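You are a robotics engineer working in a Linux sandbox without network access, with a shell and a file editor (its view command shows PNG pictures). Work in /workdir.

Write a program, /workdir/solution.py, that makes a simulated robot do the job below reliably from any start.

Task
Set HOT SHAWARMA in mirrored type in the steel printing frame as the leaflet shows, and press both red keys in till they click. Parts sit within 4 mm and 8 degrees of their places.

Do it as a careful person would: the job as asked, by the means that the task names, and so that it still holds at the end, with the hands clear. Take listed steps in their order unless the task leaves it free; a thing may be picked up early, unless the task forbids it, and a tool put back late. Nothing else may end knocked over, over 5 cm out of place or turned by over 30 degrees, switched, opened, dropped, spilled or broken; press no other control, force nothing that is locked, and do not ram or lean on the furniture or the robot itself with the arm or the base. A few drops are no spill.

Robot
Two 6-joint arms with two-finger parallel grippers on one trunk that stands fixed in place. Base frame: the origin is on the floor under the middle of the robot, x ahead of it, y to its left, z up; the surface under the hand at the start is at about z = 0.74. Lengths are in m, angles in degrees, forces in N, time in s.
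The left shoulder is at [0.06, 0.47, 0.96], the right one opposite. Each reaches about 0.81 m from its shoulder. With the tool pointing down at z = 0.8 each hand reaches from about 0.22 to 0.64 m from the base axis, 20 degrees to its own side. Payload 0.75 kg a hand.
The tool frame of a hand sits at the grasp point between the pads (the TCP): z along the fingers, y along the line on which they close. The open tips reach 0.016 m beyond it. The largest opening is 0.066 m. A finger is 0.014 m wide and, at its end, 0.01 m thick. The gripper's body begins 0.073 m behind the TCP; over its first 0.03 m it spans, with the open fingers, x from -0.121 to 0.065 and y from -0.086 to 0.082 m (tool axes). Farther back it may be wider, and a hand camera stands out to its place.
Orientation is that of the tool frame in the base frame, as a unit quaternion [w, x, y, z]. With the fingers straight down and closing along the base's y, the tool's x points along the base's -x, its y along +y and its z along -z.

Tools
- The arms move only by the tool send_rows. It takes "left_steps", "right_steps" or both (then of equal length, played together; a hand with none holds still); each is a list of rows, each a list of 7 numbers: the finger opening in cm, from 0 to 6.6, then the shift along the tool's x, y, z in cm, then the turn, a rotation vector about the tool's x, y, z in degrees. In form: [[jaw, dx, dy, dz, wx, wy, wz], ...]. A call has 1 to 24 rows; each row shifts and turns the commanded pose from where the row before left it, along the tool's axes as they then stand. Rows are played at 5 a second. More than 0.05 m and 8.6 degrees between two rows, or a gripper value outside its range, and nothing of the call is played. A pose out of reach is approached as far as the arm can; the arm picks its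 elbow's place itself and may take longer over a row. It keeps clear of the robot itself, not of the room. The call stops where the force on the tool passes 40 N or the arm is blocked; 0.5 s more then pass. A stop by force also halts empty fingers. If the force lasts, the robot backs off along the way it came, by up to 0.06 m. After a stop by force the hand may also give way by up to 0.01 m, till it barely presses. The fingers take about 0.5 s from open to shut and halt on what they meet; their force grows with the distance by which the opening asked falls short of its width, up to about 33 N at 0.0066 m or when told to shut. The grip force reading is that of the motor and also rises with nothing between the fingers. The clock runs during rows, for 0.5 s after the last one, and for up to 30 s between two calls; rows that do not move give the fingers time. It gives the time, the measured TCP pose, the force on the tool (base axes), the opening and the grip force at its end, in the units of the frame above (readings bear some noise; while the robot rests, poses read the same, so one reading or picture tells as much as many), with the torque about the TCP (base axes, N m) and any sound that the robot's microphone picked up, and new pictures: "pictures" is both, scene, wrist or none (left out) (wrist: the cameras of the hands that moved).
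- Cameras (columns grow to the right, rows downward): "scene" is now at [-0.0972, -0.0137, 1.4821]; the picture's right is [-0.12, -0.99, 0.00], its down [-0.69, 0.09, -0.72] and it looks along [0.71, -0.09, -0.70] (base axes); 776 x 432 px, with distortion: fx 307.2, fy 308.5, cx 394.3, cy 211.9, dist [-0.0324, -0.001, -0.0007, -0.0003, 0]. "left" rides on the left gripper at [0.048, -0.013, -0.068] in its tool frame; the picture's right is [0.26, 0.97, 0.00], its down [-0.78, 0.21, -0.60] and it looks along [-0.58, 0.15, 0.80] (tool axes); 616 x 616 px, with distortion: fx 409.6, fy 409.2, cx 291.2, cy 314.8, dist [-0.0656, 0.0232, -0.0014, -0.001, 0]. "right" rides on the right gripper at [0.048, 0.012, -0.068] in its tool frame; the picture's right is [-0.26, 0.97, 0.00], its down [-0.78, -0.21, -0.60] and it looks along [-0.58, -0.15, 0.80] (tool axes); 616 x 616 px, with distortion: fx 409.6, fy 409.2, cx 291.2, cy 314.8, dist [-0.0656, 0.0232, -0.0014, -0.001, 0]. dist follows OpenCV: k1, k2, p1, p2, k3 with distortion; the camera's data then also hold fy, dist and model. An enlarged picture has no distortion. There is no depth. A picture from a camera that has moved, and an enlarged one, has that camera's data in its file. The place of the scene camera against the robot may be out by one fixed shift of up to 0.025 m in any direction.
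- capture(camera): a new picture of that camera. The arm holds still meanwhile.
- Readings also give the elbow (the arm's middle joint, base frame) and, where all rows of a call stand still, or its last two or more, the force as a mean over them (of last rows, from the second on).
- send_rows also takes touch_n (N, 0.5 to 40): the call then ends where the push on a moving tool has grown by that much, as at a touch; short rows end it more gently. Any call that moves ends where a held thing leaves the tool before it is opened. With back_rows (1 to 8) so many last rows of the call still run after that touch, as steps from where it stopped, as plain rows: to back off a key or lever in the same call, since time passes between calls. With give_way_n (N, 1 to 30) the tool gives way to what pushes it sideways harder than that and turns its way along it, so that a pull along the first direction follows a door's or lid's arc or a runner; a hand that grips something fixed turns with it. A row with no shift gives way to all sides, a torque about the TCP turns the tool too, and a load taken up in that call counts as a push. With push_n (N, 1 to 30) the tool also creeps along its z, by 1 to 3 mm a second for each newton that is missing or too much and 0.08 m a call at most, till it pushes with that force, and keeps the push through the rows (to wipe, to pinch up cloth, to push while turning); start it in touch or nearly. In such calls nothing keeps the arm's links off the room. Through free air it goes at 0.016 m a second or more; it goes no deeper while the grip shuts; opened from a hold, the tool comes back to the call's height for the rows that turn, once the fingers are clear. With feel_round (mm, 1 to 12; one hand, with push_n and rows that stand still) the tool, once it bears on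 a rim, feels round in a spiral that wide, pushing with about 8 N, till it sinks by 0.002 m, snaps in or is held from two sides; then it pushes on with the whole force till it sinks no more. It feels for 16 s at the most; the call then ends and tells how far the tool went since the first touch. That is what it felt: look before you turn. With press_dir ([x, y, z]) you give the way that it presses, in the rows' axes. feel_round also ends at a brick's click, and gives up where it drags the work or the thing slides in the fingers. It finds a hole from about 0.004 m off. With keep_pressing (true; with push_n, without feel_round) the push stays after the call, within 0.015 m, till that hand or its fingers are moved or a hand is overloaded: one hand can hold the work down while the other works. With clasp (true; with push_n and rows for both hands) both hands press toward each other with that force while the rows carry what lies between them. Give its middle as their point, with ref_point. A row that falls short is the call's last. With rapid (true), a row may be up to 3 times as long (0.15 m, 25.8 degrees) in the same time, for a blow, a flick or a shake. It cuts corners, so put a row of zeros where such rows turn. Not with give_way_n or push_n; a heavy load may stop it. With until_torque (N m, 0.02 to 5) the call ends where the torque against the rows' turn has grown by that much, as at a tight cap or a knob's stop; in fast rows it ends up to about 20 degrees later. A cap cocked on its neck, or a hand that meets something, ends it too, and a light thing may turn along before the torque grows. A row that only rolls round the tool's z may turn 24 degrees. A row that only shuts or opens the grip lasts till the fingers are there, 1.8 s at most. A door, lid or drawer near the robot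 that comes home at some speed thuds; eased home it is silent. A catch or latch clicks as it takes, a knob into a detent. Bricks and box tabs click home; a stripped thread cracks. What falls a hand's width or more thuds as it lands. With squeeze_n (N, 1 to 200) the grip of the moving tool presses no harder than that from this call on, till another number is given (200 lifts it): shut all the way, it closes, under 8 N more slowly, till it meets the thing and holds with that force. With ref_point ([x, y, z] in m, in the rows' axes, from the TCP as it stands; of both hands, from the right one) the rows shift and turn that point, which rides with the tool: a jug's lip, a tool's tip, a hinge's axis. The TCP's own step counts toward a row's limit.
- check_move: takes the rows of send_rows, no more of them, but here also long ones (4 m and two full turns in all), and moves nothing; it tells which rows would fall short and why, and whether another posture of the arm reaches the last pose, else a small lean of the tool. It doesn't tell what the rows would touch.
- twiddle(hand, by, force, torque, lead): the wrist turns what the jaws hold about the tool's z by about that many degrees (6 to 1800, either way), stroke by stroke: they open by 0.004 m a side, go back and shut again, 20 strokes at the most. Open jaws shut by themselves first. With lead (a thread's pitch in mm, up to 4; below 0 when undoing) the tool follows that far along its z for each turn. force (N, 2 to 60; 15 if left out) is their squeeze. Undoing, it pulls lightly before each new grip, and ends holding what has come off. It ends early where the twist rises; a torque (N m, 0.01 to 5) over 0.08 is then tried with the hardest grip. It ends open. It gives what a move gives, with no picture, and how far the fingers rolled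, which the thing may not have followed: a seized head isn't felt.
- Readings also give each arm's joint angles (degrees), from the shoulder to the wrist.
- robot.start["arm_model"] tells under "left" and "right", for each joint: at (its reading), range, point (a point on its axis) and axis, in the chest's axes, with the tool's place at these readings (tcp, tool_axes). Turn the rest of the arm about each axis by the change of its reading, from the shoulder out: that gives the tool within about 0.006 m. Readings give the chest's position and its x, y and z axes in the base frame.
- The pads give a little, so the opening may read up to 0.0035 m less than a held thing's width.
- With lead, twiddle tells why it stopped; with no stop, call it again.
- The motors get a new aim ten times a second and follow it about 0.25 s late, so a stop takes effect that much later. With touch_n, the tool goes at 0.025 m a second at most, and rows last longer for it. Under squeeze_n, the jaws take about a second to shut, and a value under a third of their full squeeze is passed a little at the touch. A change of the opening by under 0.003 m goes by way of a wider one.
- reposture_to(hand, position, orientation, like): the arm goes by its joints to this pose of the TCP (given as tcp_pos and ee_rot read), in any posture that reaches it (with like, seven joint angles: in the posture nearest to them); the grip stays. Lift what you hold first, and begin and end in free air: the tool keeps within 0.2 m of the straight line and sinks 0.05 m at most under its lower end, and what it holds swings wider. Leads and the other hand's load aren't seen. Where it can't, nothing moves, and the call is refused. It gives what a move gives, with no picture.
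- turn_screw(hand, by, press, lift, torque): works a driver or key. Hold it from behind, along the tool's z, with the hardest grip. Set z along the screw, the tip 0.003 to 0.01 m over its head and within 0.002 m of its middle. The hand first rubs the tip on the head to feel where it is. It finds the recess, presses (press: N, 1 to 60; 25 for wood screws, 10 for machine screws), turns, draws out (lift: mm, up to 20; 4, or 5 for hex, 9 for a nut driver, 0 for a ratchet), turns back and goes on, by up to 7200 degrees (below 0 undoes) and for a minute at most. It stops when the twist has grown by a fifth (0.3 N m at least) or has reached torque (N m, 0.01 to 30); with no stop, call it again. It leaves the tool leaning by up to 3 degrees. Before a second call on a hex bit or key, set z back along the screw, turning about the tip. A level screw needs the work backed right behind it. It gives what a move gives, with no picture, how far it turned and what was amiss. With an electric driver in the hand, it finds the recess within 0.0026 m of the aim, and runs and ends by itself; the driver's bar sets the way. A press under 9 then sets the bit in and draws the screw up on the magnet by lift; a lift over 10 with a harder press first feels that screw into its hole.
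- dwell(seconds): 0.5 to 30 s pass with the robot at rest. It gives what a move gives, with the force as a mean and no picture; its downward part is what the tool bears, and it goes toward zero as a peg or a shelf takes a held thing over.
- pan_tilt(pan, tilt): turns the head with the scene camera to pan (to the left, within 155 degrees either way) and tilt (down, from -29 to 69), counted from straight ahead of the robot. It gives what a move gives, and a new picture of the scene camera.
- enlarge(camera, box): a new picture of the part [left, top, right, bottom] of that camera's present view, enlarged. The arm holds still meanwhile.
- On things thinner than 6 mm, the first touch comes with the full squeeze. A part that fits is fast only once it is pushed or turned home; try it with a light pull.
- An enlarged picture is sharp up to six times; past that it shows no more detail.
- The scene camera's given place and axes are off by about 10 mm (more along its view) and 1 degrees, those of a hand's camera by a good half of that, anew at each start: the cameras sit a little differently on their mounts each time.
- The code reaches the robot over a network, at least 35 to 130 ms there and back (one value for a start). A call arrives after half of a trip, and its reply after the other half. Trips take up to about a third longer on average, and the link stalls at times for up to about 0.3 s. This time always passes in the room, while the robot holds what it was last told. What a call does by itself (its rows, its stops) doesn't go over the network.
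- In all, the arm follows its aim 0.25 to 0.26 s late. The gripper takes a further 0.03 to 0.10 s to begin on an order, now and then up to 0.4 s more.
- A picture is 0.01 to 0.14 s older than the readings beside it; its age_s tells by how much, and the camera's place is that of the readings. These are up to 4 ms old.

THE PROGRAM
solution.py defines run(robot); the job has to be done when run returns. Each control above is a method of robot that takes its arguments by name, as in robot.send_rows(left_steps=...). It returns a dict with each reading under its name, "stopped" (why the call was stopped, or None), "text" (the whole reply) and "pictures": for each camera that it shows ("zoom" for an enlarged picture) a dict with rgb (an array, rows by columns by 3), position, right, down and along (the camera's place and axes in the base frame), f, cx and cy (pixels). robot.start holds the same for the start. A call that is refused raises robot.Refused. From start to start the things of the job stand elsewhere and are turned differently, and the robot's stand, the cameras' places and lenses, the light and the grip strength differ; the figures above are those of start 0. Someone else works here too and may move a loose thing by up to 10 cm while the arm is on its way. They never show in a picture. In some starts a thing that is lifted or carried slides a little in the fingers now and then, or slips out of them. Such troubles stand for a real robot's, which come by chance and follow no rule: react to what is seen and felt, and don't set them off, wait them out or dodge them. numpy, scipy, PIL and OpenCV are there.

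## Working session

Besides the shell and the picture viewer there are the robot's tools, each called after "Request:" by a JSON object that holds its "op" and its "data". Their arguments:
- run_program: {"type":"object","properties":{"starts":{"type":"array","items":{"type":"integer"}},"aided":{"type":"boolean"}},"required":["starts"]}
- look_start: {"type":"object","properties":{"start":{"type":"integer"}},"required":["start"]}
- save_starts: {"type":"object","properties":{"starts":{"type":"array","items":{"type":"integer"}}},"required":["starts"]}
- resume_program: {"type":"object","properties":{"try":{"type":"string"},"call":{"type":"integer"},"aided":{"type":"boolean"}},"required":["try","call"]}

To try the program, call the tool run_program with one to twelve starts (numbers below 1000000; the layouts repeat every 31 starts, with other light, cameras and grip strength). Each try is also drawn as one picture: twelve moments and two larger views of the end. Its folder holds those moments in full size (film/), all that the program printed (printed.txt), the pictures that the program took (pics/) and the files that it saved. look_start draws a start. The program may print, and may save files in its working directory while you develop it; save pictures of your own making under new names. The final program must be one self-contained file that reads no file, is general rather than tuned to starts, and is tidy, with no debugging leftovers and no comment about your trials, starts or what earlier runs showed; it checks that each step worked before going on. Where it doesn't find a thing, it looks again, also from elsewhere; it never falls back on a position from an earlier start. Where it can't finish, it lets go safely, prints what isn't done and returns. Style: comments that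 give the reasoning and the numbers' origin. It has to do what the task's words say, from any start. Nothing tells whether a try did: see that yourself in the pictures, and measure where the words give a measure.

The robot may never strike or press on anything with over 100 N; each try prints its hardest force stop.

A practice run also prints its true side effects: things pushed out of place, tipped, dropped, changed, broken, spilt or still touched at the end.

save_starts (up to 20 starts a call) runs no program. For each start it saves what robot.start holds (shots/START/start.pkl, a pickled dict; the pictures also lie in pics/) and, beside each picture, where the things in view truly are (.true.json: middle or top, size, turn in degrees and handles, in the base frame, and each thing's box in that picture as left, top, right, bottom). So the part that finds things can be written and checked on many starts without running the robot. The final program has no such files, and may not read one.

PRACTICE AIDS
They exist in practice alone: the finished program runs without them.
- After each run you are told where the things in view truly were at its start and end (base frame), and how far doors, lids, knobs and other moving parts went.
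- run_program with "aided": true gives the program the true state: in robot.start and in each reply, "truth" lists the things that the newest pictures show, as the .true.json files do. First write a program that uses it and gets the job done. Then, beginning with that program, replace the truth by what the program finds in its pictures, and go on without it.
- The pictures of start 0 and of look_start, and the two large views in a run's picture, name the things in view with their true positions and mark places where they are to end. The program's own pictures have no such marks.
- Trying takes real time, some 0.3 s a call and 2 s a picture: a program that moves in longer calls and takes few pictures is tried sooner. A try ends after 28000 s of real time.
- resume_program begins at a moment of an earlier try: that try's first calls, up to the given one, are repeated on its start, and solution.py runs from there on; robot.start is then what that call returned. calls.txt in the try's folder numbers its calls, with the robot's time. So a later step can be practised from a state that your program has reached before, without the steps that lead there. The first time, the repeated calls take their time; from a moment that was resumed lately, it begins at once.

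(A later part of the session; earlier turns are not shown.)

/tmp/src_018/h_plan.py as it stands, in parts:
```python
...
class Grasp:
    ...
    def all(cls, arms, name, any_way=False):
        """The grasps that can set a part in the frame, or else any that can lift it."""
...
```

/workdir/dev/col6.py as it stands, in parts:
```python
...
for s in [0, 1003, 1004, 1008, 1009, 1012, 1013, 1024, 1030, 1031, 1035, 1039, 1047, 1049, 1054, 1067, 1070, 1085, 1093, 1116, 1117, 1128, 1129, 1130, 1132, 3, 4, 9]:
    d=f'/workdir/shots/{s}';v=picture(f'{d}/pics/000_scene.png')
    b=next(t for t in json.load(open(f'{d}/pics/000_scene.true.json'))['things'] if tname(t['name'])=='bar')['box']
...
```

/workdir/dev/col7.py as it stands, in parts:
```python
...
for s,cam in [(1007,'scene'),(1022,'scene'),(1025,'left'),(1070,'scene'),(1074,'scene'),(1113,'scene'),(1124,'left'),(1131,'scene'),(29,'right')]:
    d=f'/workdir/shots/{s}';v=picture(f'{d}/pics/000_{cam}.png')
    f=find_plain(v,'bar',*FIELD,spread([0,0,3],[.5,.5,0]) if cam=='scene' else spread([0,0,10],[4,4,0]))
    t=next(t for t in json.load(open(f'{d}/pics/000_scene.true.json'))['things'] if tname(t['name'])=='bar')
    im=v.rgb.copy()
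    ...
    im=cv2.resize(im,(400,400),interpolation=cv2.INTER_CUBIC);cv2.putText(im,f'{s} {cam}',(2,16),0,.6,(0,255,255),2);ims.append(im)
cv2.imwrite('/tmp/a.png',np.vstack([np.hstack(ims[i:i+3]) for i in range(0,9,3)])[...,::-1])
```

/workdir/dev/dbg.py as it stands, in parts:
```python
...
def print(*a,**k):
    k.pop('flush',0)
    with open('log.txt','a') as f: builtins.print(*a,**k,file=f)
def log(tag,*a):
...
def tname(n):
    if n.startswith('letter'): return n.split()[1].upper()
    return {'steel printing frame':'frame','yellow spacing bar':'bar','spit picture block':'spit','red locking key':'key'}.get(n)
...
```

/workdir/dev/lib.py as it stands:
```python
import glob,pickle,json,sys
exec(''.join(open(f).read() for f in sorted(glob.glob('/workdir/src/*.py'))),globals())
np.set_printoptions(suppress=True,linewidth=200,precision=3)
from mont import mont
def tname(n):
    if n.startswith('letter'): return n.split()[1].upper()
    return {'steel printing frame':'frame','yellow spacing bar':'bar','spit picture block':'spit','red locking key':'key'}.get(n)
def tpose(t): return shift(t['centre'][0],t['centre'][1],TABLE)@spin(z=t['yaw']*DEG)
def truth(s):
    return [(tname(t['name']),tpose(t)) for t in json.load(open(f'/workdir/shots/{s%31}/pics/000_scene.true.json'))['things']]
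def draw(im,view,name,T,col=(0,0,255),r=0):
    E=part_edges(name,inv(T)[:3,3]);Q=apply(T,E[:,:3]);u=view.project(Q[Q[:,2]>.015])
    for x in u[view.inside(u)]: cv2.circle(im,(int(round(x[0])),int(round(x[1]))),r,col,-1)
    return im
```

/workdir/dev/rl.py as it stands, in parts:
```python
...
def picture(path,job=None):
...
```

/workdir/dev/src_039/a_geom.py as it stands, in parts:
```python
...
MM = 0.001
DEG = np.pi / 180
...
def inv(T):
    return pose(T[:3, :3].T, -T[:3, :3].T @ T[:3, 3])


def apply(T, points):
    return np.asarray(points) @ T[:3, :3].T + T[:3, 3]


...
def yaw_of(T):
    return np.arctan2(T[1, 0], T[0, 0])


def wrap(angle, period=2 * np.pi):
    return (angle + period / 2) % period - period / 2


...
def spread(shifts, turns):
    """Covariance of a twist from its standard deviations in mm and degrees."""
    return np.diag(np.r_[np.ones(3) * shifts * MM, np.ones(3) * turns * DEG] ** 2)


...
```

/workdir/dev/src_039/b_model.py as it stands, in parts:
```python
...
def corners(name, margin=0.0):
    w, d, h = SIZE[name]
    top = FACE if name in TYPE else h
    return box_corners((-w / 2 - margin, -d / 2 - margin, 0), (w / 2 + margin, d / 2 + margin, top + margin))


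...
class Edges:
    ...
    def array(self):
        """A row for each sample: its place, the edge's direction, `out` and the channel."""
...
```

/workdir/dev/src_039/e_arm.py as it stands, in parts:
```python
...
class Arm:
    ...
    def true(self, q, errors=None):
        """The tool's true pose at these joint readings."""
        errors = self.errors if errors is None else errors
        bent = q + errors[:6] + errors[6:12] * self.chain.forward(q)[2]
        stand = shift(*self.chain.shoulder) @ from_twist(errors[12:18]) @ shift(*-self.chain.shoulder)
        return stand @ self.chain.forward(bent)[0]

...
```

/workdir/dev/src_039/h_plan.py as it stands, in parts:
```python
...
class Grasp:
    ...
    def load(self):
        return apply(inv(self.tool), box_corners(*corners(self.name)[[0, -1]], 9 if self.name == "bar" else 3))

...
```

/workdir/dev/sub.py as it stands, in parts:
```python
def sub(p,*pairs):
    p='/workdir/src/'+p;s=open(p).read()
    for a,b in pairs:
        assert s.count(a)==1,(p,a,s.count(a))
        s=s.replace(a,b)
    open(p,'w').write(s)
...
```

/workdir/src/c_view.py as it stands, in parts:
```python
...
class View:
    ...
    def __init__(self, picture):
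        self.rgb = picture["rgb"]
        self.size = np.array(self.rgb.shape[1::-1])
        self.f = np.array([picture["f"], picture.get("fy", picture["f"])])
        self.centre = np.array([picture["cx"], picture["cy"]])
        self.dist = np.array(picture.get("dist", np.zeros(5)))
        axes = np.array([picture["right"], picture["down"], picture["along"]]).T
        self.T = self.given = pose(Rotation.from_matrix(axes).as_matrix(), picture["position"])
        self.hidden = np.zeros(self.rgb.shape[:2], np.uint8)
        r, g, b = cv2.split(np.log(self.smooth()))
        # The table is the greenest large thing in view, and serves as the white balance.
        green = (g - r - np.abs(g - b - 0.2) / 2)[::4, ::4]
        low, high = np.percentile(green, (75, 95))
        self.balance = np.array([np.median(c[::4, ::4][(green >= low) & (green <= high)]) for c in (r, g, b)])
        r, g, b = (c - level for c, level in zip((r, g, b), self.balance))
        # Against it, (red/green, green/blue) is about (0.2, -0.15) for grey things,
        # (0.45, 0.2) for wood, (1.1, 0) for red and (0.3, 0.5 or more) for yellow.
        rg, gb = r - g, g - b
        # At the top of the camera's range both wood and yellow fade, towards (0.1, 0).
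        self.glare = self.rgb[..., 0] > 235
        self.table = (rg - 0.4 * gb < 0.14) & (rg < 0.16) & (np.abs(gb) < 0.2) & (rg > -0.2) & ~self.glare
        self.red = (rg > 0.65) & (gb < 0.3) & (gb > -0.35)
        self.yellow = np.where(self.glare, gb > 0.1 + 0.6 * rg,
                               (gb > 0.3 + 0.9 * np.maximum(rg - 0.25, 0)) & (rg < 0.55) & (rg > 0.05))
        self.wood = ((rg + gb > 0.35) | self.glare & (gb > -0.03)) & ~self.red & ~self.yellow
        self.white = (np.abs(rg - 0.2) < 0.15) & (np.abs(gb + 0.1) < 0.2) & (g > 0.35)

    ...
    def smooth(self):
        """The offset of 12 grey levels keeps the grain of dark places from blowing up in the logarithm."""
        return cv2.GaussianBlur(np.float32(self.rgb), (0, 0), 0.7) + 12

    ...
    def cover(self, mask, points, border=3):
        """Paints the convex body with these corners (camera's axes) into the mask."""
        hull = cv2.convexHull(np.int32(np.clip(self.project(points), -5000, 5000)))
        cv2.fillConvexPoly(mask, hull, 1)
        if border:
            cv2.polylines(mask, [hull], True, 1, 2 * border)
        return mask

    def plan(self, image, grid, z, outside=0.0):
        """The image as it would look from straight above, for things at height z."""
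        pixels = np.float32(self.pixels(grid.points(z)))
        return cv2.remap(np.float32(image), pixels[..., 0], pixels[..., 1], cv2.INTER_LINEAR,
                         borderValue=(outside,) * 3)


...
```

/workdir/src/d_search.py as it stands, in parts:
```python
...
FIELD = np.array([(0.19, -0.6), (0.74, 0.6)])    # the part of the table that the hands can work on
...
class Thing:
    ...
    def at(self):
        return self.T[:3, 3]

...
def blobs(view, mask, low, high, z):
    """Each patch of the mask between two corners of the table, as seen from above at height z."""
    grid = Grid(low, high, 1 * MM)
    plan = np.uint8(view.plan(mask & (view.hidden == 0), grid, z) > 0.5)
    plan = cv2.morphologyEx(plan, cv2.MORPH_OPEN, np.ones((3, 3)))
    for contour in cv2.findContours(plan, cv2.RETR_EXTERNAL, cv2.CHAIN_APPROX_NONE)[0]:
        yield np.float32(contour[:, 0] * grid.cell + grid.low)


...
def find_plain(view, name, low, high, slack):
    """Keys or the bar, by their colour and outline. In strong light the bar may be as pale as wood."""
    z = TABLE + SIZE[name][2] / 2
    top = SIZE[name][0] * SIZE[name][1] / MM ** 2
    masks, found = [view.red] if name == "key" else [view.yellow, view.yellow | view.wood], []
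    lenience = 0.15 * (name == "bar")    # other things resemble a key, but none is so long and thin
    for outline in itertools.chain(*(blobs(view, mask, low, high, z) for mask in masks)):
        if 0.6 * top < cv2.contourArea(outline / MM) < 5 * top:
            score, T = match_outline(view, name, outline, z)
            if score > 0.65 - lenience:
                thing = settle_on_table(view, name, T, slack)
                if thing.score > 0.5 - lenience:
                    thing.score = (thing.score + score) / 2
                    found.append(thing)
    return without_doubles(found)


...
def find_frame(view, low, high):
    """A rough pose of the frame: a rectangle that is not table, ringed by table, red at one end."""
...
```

```bash
cd /workdir && export PYTHONPATH=dev:$PYTHONPATH && cat > dev/col8.py <<'E'
from rl import *
ims=[]
for s in [1030,1065,1049,1074,29,1112]:
    d=f'/workdir/shots/{s}';v=picture(f'{d}/pics/000_scene.png')
    b=next(t for t in json.load(open(f'{d}/pics/000_scene.true.json'))['things'] if tname(t['name'])=='bar')['box']
    x,y=(b[0]+b[2])//2,(b[1]+b[3])//2
    print(s,v.rgb[y,x],np.exp(v.balance)-12)
    m=np.zeros_like(v.rgb);m[v.table]=(0,90,0);m[v.wood]=(150,100,40);m[v.red]=(255,0,0);m[v.yellow]=(255,255,0);m[v.white&~v.wood&~v.yellow]=(255,255,255)
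    c=np.hstack([a[y-70:y+70,x-70:x+70] for a in(v.rgb,m)]);c=cv2.resize(c,None,fx=3,fy=3,interpolation=0);cv2.putText(c,str(s),(2,16),0,.6,(0,255,255),2);ims.append(c)
cv2.imwrite('/tmp/a.png',np.vstack([np.hstack(ims[i:i+2]) for i in range(0,6,2)])[...,::-1])
E
python3 dev/col8.py
```

```text
1030 [250 255 206] [134.   150.58 114.46]
1065 [255 255 154] [174.87 196.89 166.75]
1049 [241 255 194] [143.9  170.22 145.07]
1074 [253 246 162] [141.02 143.33 114.47]
29 [255 255 142] [142.79 163.08 124.63]
1112 [254 254 174] [142.32 157.61 114.59]
```

View /tmp/a.png

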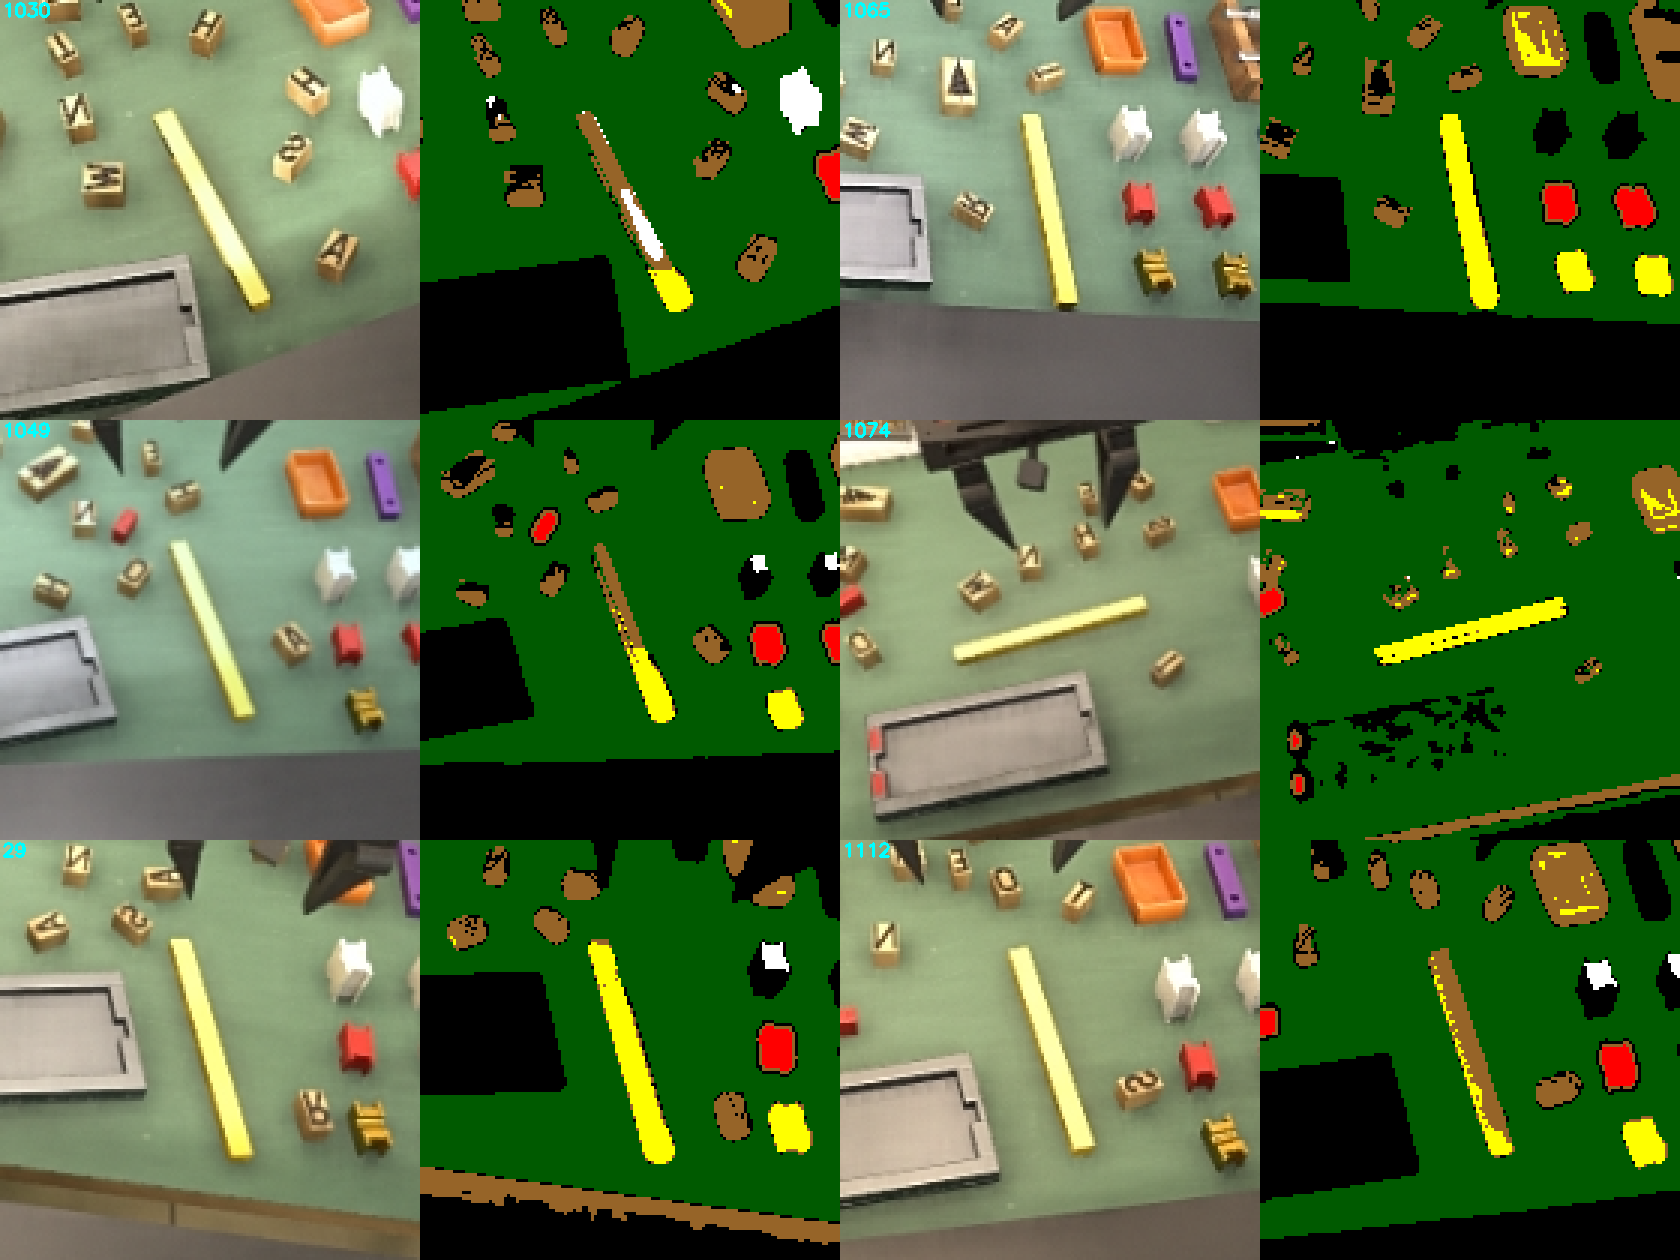

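```bash
cd /workdir && export PYTHONPATH=dev:$PYTHONPATH && cat > dev/col9.py <<'E'
from rl import *
from multiprocessing import Pool
def one(d):
    s=int(d.split('/')[-1]);v=picture(f'{d}/pics/000_scene.png')
    t=next((t for t in json.load(open(f'{d}/pics/000_scene.true.json'))['things'] if tname(t['name'])=='frame'),None)
    if t is None: return s,0,0,0,0,0
    f=find_frame(v,*FIELD)
    ok=f is not None and np.linalg.norm(f.at[:2]-t['centre'][:2])<.06 and abs(wrap(yaw_of(f.T)-t['yaw']*DEG))<10*DEG
    T=f.T if ok else tpose(t)
    m=v.cover(np.zeros_like(v.hidden),apply(inv(v.T)@T,corners('frame',-8*MM)),0)>0
    r,g,b=cv2.split(np.log(v.smooth())-np.float32(v.balance));u=r-g-.4*(g-b)
    return s,ok,f.score if f else 0,v.table[m].mean(),np.median(u[m]),np.percentile(u[v.table],90)
R=Pool(2).map(one,sorted(glob.glob('/workdir/shots/*')))
R.sort(key=lambda r:-r[3])
for r in R[:22]: print(r[0],np.array(r[1:]))
print('miss',[r[0] for r in R if not r[1]]); print(np.percentile([r[4] for r in R],[0,5,25,50,75,95,100]))
E
time OMP_NUM_THREADS=1 python3 dev/col9.py
```

```text
1054 [0.   0.71 1.   0.12 0.13]
9 [0.   0.67 1.   0.07 0.08]
1002 [0.   0.65 1.   0.13 0.13]
1005 [0.   0.62 0.84 0.13 0.13]
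1074 [0.   0.62 0.8  0.14 0.13]
1137 [1.   0.86 0.12 0.15 0.13]
1056 [1.   0.81 0.04 0.16 0.14]
1113 [1.   1.15 0.03 0.18 0.08]
1133 [1.   0.94 0.03 0.16 0.13]
1012 [1.   1.16 0.03 0.24 0.04]
1128 [1.   1.11 0.02 0.21 0.05]
1036 [1.   0.83 0.02 0.16 0.13]
1059 [1.   1.23 0.01 0.25 0.05]
1121 [1.   1.27 0.01 0.23 0.04]
1071 [1.   1.1  0.01 0.18 0.06]
1027 [1.   1.03 0.01 0.21 0.05]
1094 [1.   1.07 0.01 0.2  0.05]
1019 [1.   1.2  0.01 0.22 0.04]
1020 [1.   0.99 0.01 0.17 0.14]
1081 [1.   1.28 0.01 0.23 0.04]
2 [1.   1.14 0.01 0.17 0.14]
1024 [1.   1.28 0.01 0.24 0.05]
miss [1054, 9, 1002, 1005, 1074]
[0.07 0.16 0.21 0.23 0.24 0.26 0.27]
real	1m2.505s
user	1m55.732s
sys	0m0.455s
```

```bash
cd /workdir && export PYTHONPATH=dev:$PYTHONPATH && cat > dev/col10.py <<'E'
from rl import *
import sys
ims=[]
for s in sys.argv[1:]:
    v=picture(f'/workdir/shots/{s}/pics/000_scene.png' if s.isdigit() else s)
    m=np.zeros_like(v.rgb);m[v.table]=(0,90,0);m[v.wood]=(150,100,40);m[v.red]=(255,0,0);m[v.yellow]=(255,255,0);m[v.white&~v.wood&~v.yellow]=(255,255,255)
    c=np.hstack([v.rgb,m]);c=cv2.resize(c,(1200,round(1200*c.shape[0]/c.shape[1])),interpolation=cv2.INTER_AREA);cv2.putText(c,str(s)[-30:],(2,16),0,.6,(0,255,255),2);ims.append(c)
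    print(s,np.exp(v.balance)-12)
cv2.imwrite('/tmp/a.png',np.vstack(ims)[...,::-1])
E
python3 dev/col10.py 1054 9 1002 1005 1074; ls runs | grep -E "start9$"
```

```text
1054 [116.73 121.27 100.17]
9 [166.22 156.36 126.3 ]
1002 [104.51 113.63  92.91]
1005 [113.51 115.07  90.45]
1074 [141.02 143.33 114.47]
007_start9
008_start9
009_start9
010_start9
```

View /tmp/a.png

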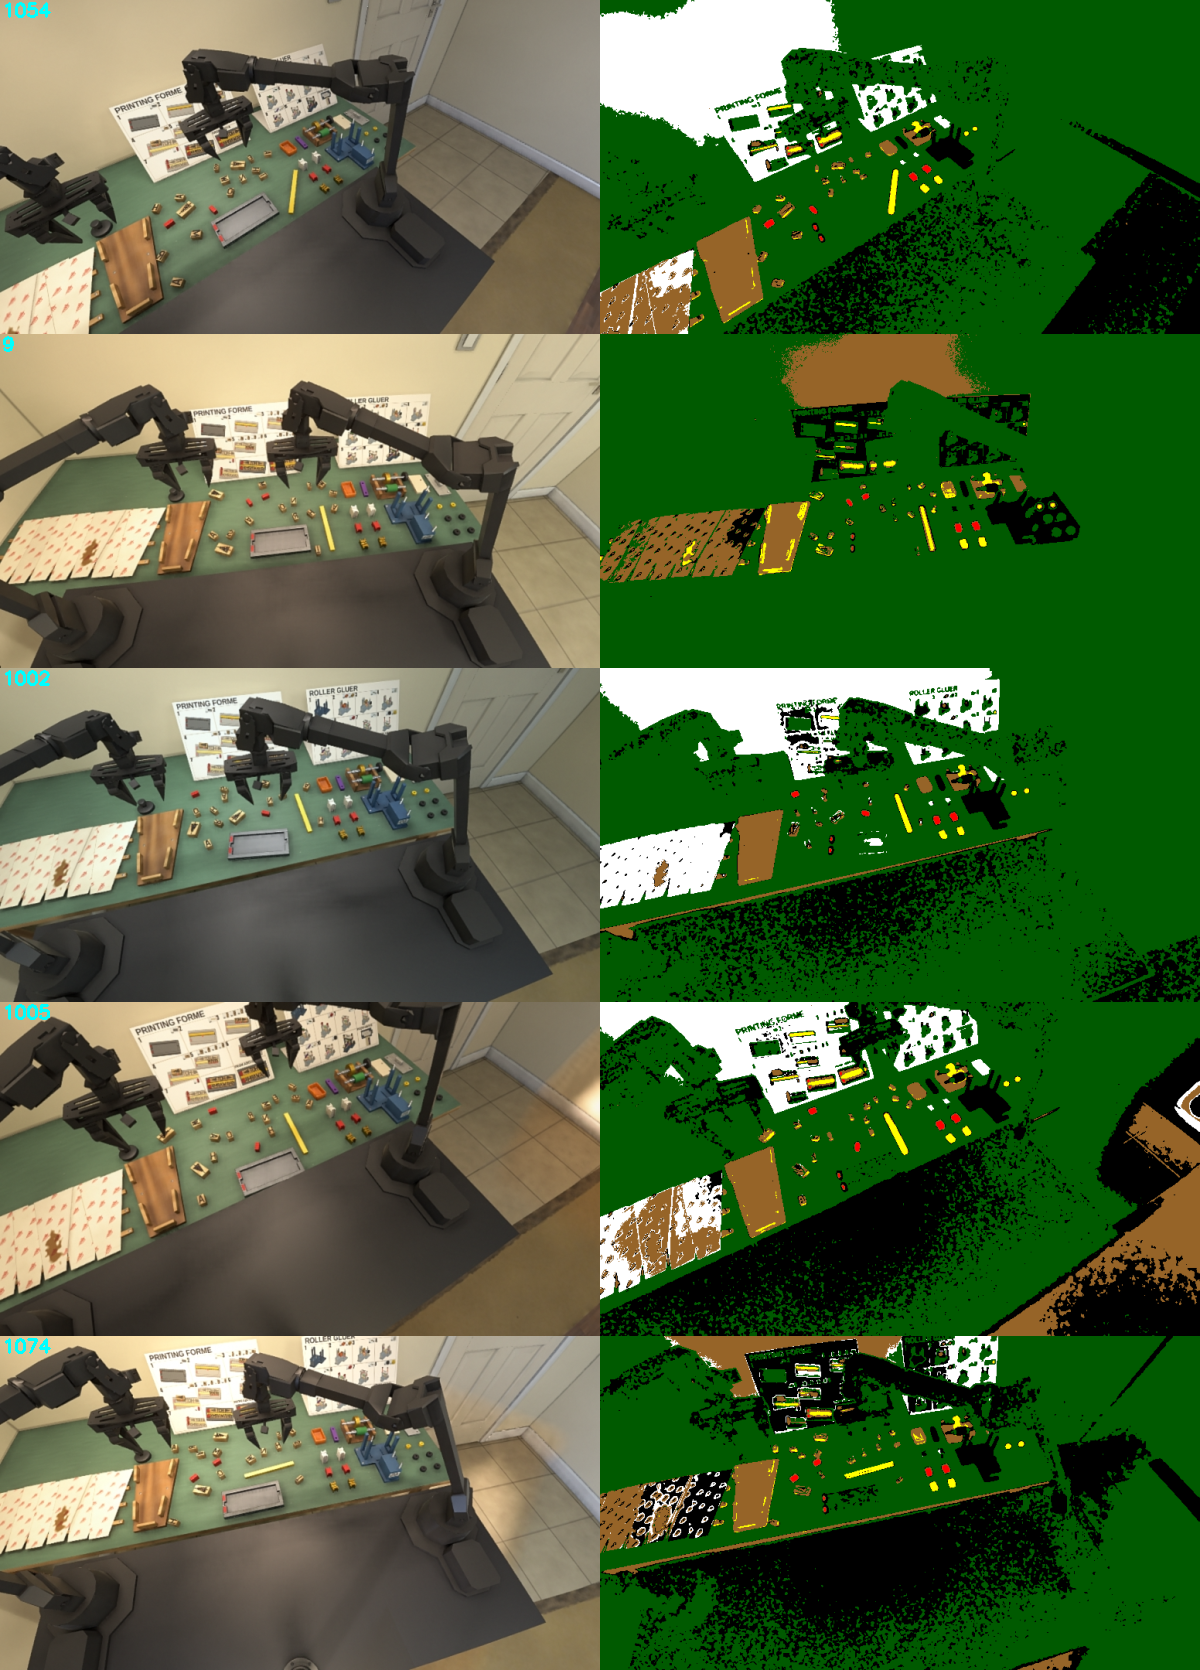

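```bash
cd /workdir && export PYTHONPATH=dev:$PYTHONPATH && cat > dev/col11.py <<'E'
from rl import *
from multiprocessing import Pool
def one(f):
    rgb=np.array(Image.open(f).convert('RGB'))
    r,g,b=cv2.split(np.log(cv2.GaussianBlur(np.float32(rgb),(0,0),.7)+12))
    green=(g-r-np.abs(g-b-.2)/2)[::4,::4]
    p=np.percentile(green,(50,75,85,90,95,98))
    return f,p
F=[f for f in sorted(glob.glob('/workdir/runs/03[5-9]_start*/pics/*.png'))]
print(len(F));F=F[::3]
R=Pool(2).map(one,F)
for kind in('zoom','right','left','scene'):
    X=np.array([p for f,p in R if f.endswith(kind+'.png')])
    if len(X): print(kind,len(X),np.percentile(X[:,4]-X[:,1],[5,50,90,99,100]),np.percentile(X[:,4]-X[:,3],[5,50,90,99,100]))
R.sort(key=lambda r:r[1][1]-r[1][4])
for f,p in R[:14]: print(f,p)
E
time OMP_NUM_THREADS=1 python3 dev/col11.py
```

```text
2533
zoom 274 [0.01 0.01 0.04 0.21 0.22] [0.   0.   0.01 0.02 0.02]
right 330 [0.01 0.03 0.19 0.24 0.25] [0.   0.01 0.01 0.03 0.16]
left 222 [0.01 0.02 0.13 0.22 0.25] [0.   0.01 0.01 0.02 0.08]
scene 19 [0.15 0.22 0.22 0.22 0.22] [0.01 0.01 0.02 0.02 0.02]
/workdir/runs/038_start110/pics/346_right.png [-0.1  -0.06  0.09  0.16  0.19  0.19]
/workdir/runs/037_start48/pics/638_left.png [-0.09 -0.06  0.01  0.16  0.18  0.19]
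/workdir/runs/038_start110/pics/322_right.png [-0.1  -0.06 -0.01  0.16  0.19  0.19]
/workdir/runs/038_start110/pics/300_right.png [-0.1  -0.06 -0.02  0.14  0.18  0.19]
/workdir/runs/037_start48/pics/618_left.png [-0.09 -0.07 -0.04  0.1   0.18  0.19]
/workdir/runs/037_start48/pics/575_right.png [-0.09 -0.07 -0.02  0.15  0.17  0.18]
/workdir/runs/038_start110/pics/371_right.png [-0.1  -0.06 -0.03  0.15  0.18  0.19]
/workdir/runs/037_start48/pics/541_right.png [-0.09 -0.07 -0.05  0.14  0.17  0.18]
/workdir/runs/037_start48/pics/192_right.png [-0.09 -0.06 -0.03  0.15  0.17  0.18]
/workdir/runs/037_start48/pics/592_right.png [-0.09 -0.06  0.12  0.15  0.17  0.18]
/workdir/runs/037_start48/pics/557_right.png [-0.09 -0.06 -0.    0.14  0.17  0.18]
/workdir/runs/037_start48/pics/726_right.png [-0.09 -0.06  0.14  0.16  0.17  0.18]
/workdir/runs/037_start48/pics/508_right.png [-0.09 -0.06  0.11  0.15  0.17  0.18]
/workdir/runs/035_start47/pics/057_left.png [-0.08 -0.05  0.16  0.17  0.18  0.18]
real	0m10.687s
user	0m16.911s
sys	0m2.462s
```

```bash
cd /workdir && export PYTHONPATH=dev:$PYTHONPATH && python3 - <<'E'
from sub import sub
sub('d_search.py',("view.yellow | view.wood]","view.yellow | view.wood | view.glare]"))
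sub('c_view.py',("""        low, high = np.percentile(green, (75, 95))
        self.balance = np.array([np.median(c[::4, ::4][(green >= low) & (green <= high)]) for c in (r, g, b)])
""","""        low, high = np.percentile(green, (75, 95))
        sample = (green >= max(low, high - 0.06)) & (green <= high)
        self.balance = np.array([np.median(c[::4, ::4][sample]) for c in (r, g, b)])
"""))
E
cat > dev/col12.py <<'E'
from rl import *
from multiprocessing import Pool
def one(d):
  s=int(d.split('/')[-1]);out=[]
  t=next((t for t in json.load(open(f'{d}/pics/000_scene.true.json'))['things'] if tname(t['name'])=='bar'),None)
  if t is None: return out
  for cam in('scene','right','left'):
    v=picture(f'{d}/pics/000_{cam}.png')
    f=find_plain(v,'bar',*FIELD,spread([0,0,3],[.5,.5,0]) if cam=='scene' else spread([0,0,10],[4,4,0]))
    n=0
    for x in f:
      ok=np.linalg.norm(x.at[:2]-t['centre'][:2])<.06 and abs(wrap(yaw_of(x.T)-t['yaw']*DEG,np.pi))<10*DEG
      n+=ok;out.append((s,cam,bool(ok),round(x.score,2)))
    if cam=='scene' and not n: out.append((s,cam,True,0))
  return out
R=sum(Pool(2).map(one,sorted(glob.glob('/workdir/shots/*'))),[])
print('true',sorted([r for r in R if r[2] and r[1]=='scene'],key=lambda r:r[3])[:12])
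print('true hand',sorted([r for r in R if r[2] and r[1]!='scene'],key=lambda r:r[3])[:12])
print('false',sorted([r for r in R if not r[2]],key=lambda r:-r[3]))
E
export OMP_NUM_THREADS=1; python3 dev/col12.py; python3 dev/col9.py
```

```text
true [(1049, 'scene', True, np.float64(0.53)), (1093, 'scene', True, np.float64(0.56)), (1117, 'scene', True, np.float64(0.59)), (1009, 'scene', True, np.float64(0.61)), (1014, 'scene', True, np.float64(0.61)), (1024, 'scene', True, np.float64(0.61)), (1003, 'scene', True, np.float64(0.62)), (1067, 'scene', True, np.float64(0.62)), (1012, 'scene', True, np.float64(0.63)), (1030, 'scene', True, np.float64(0.64)), (1073, 'scene', True, np.float64(0.64)), (3, 'scene', True, np.float64(0.64))]
true hand [(1043, 'right', True, np.float64(0.49)), (6, 'left', True, np.float64(0.5)), (1048, 'right', True, np.float64(0.55)), (1053, 'right', True, np.float64(0.58)), (1068, 'right', True, np.float64(0.58)), (1079, 'right', True, np.float64(0.58)), (1133, 'right', True, np.float64(0.58)), (1006, 'right', True, np.float64(0.6)), (1109, 'right', True, np.float64(0.6)), (1131, 'right', True, np.float64(0.6)), (1005, 'right', True, np.float64(0.61)), (1003, 'right', True, np.float64(0.62))]
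false [(1025, 'left', False, np.float64(0.56)), (1074, 'scene', False, np.float64(0.56)), (1131, 'scene', False, np.float64(0.55)), (1070, 'scene', False, np.float64(0.5)), (1113, 'scene', False, np.float64(0.49)), (1007, 'scene', False, np.float64(0.48)), (29, 'right', False, np.float64(0.47)), (1124, 'left', False, np.float64(0.45)), (1022, 'scene', False, np.float64(0.44))]
1113 [1.   1.27 0.01 0.23 0.05]
1059 [1.   1.25 0.01 0.28 0.06]
1012 [1.   1.19 0.01 0.26 0.05]
1121 [1.   1.24 0.01 0.27 0.06]
1128 [1.   1.15 0.   0.24 0.05]
1027 [1.   1.08 0.   0.24 0.06]
1019 [1.   1.21 0.   0.25 0.05]
1081 [1.   1.26 0.   0.26 0.06]
1020 [1.   1.05 0.   0.25 0.06]
1094 [1.   1.16 0.   0.25 0.06]
1030 [1.   1.18 0.   0.25 0.06]
1126 [1.   1.27 0.   0.26 0.05]
1060 [1.   1.27 0.   0.26 0.06]
1050 [1.   1.3  0.   0.28 0.06]
1024 [1.   1.27 0.   0.27 0.06]
1044 [1.   1.2  0.   0.26 0.05]
1053 [1.   1.23 0.   0.25 0.05]
1103 [1.   1.25 0.   0.26 0.06]
9 [1.   1.18 0.   0.25 0.06]
1085 [1.   1.2  0.   0.25 0.06]
1009 [1.   1.15 0.   0.26 0.07]
1091 [1.   1.18 0.   0.27 0.06]
miss []
[0.23 0.24 0.25 0.26 0.27 0.27 0.28]
```

```bash
cd /workdir && export PYTHONPATH=dev:$PYTHONPATH && python3 - <<'E'
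from sub import sub
sub('d_search.py',('''    """Each patch of the mask between two corners of the table, as seen from above at height z."""''','''    """Each patch of the mask that lies wholly between two corners of the table, as seen from above at height z."""'''),
("""        yield np.float32(contour[:, 0] * grid.cell + grid.low)
""","""        if np.all((contour > 0) & (contour + 1 < plan.shape[::-1])):
            yield np.float32(contour[:, 0] * grid.cell + grid.low)
"""))
E
export OMP_NUM_THREADS=1; python3 dev/col12.py; cat dev/x8.py dev/x18.py dev/st3.py
```

```text
true [(1049, 'scene', True, np.float64(0.53)), (1093, 'scene', True, np.float64(0.56)), (1117, 'scene', True, np.float64(0.59)), (1009, 'scene', True, np.float64(0.61)), (1014, 'scene', True, np.float64(0.61)), (1024, 'scene', True, np.float64(0.61)), (1003, 'scene', True, np.float64(0.62)), (1067, 'scene', True, np.float64(0.62)), (1012, 'scene', True, np.float64(0.63)), (1030, 'scene', True, np.float64(0.64)), (1073, 'scene', True, np.float64(0.64)), (3, 'scene', True, np.float64(0.64))]
true hand [(1043, 'right', True, np.float64(0.49)), (6, 'left', True, np.float64(0.5)), (1048, 'right', True, np.float64(0.55)), (1053, 'right', True, np.float64(0.58)), (1068, 'right', True, np.float64(0.58)), (1079, 'right', True, np.float64(0.58)), (1133, 'right', True, np.float64(0.58)), (1006, 'right', True, np.float64(0.6)), (1109, 'right', True, np.float64(0.6)), (1131, 'right', True, np.float64(0.6)), (1005, 'right', True, np.float64(0.61)), (1003, 'right', True, np.float64(0.62))]
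false []
def run(robot):
    robot=calls(robot);t=time.time()
    job=Job(robot);job.attempt(job.calibrate);save(job,'cal')
    job.work();job.finish();builtins.print('FAILED' if job.undone() else 'DONE',job.undone(),job.faults);save(job,'end')
    print('time',time.time()-t)
    judge(robot)
def run(robot):
    robot=calls(robot)
    job=Job(robot)
    for job.busy in job.arms: job.clear()
    job.survey()
    builtins.print(job.frame.at.round(2)*100,"".join(sorted(t.name[0] for t in job.things)),'%.2f'%min(t.score for t in job.things),[(t.name,round(t.score,2)) for t in job.things if t.name in('key','bar')])
from rl import *
import lib
def load(f):
    name,spot,known,solid,VV=pickle.load(open(f,'rb'))
    sp=Space()
    for F in (np.array([(0.19,-0.46),(0.74,0.40)]),FIELD):
        g=Grid(F[0]-.15,F[1]+.15,2.5*MM);n=len(LEVELS)*len(g.xs)*len(g.ys)
        if abs(n-len(solid)*8)<8: sp.grid=g;sp.solid=np.unpackbits(solid)[:n].reshape(len(LEVELS),len(g.ys),len(g.xs))>0;sp.tall=np.zeros(sp.solid.shape[1:],bool);break
    else: return
    views=[]
    for png,T,f_,c,dist,hid in VV:
        v=View(dict(rgb=cv2.imdecode(png,1),f=f_[0],fy=f_[1],cx=c[0],cy=c[1],dist=dist,right=T[:3,0],down=T[:3,1],along=T[:3,2],position=T[:3,3]))
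        v.hidden=np.unpackbits(hid)[:v.hidden.size].reshape(v.hidden.shape);views.append(v)
    return name,spot,[Thing(*k) for k in known],sp,views
def one(f):
    d=load(f)
    if not d: return
    name,spot,known,sp,views=d
    half = np.linalg.norm(SIZE[name]) / 2 + (60 if name == "bar" else 22) * MM
    grid = Grid(spot - half, spot + half, (2.5 if name == "bar" else 1.7) * MM)
    L=[];lib.log=lambda *a:L.append(a)
    T=lib.locate(name,spot,[lib.Clue(name,v,grid,known,Relief(sp,[])) for v in views],Relief(sp,known))
    a=L[-1];n=int(f[-7:-4]);was=re.search(r'stray #%d (\w+)'%n,open(os.path.dirname(f)+'/log.txt').read())
    return '%s %s %s %d %.2f %.2f was %s now %s'%(f[5:-4],name,a[2].round(),a[4],a[5]/max(a[4],1),(a[5]-a[6])/max(a[4],1),was and was[1],T is not None)
if __name__=='__main__':
    from multiprocessing import Pool
    for r in Pool(2).imap(one,sys.argv[1:]): 
        if r: print(r,flush=True)
```

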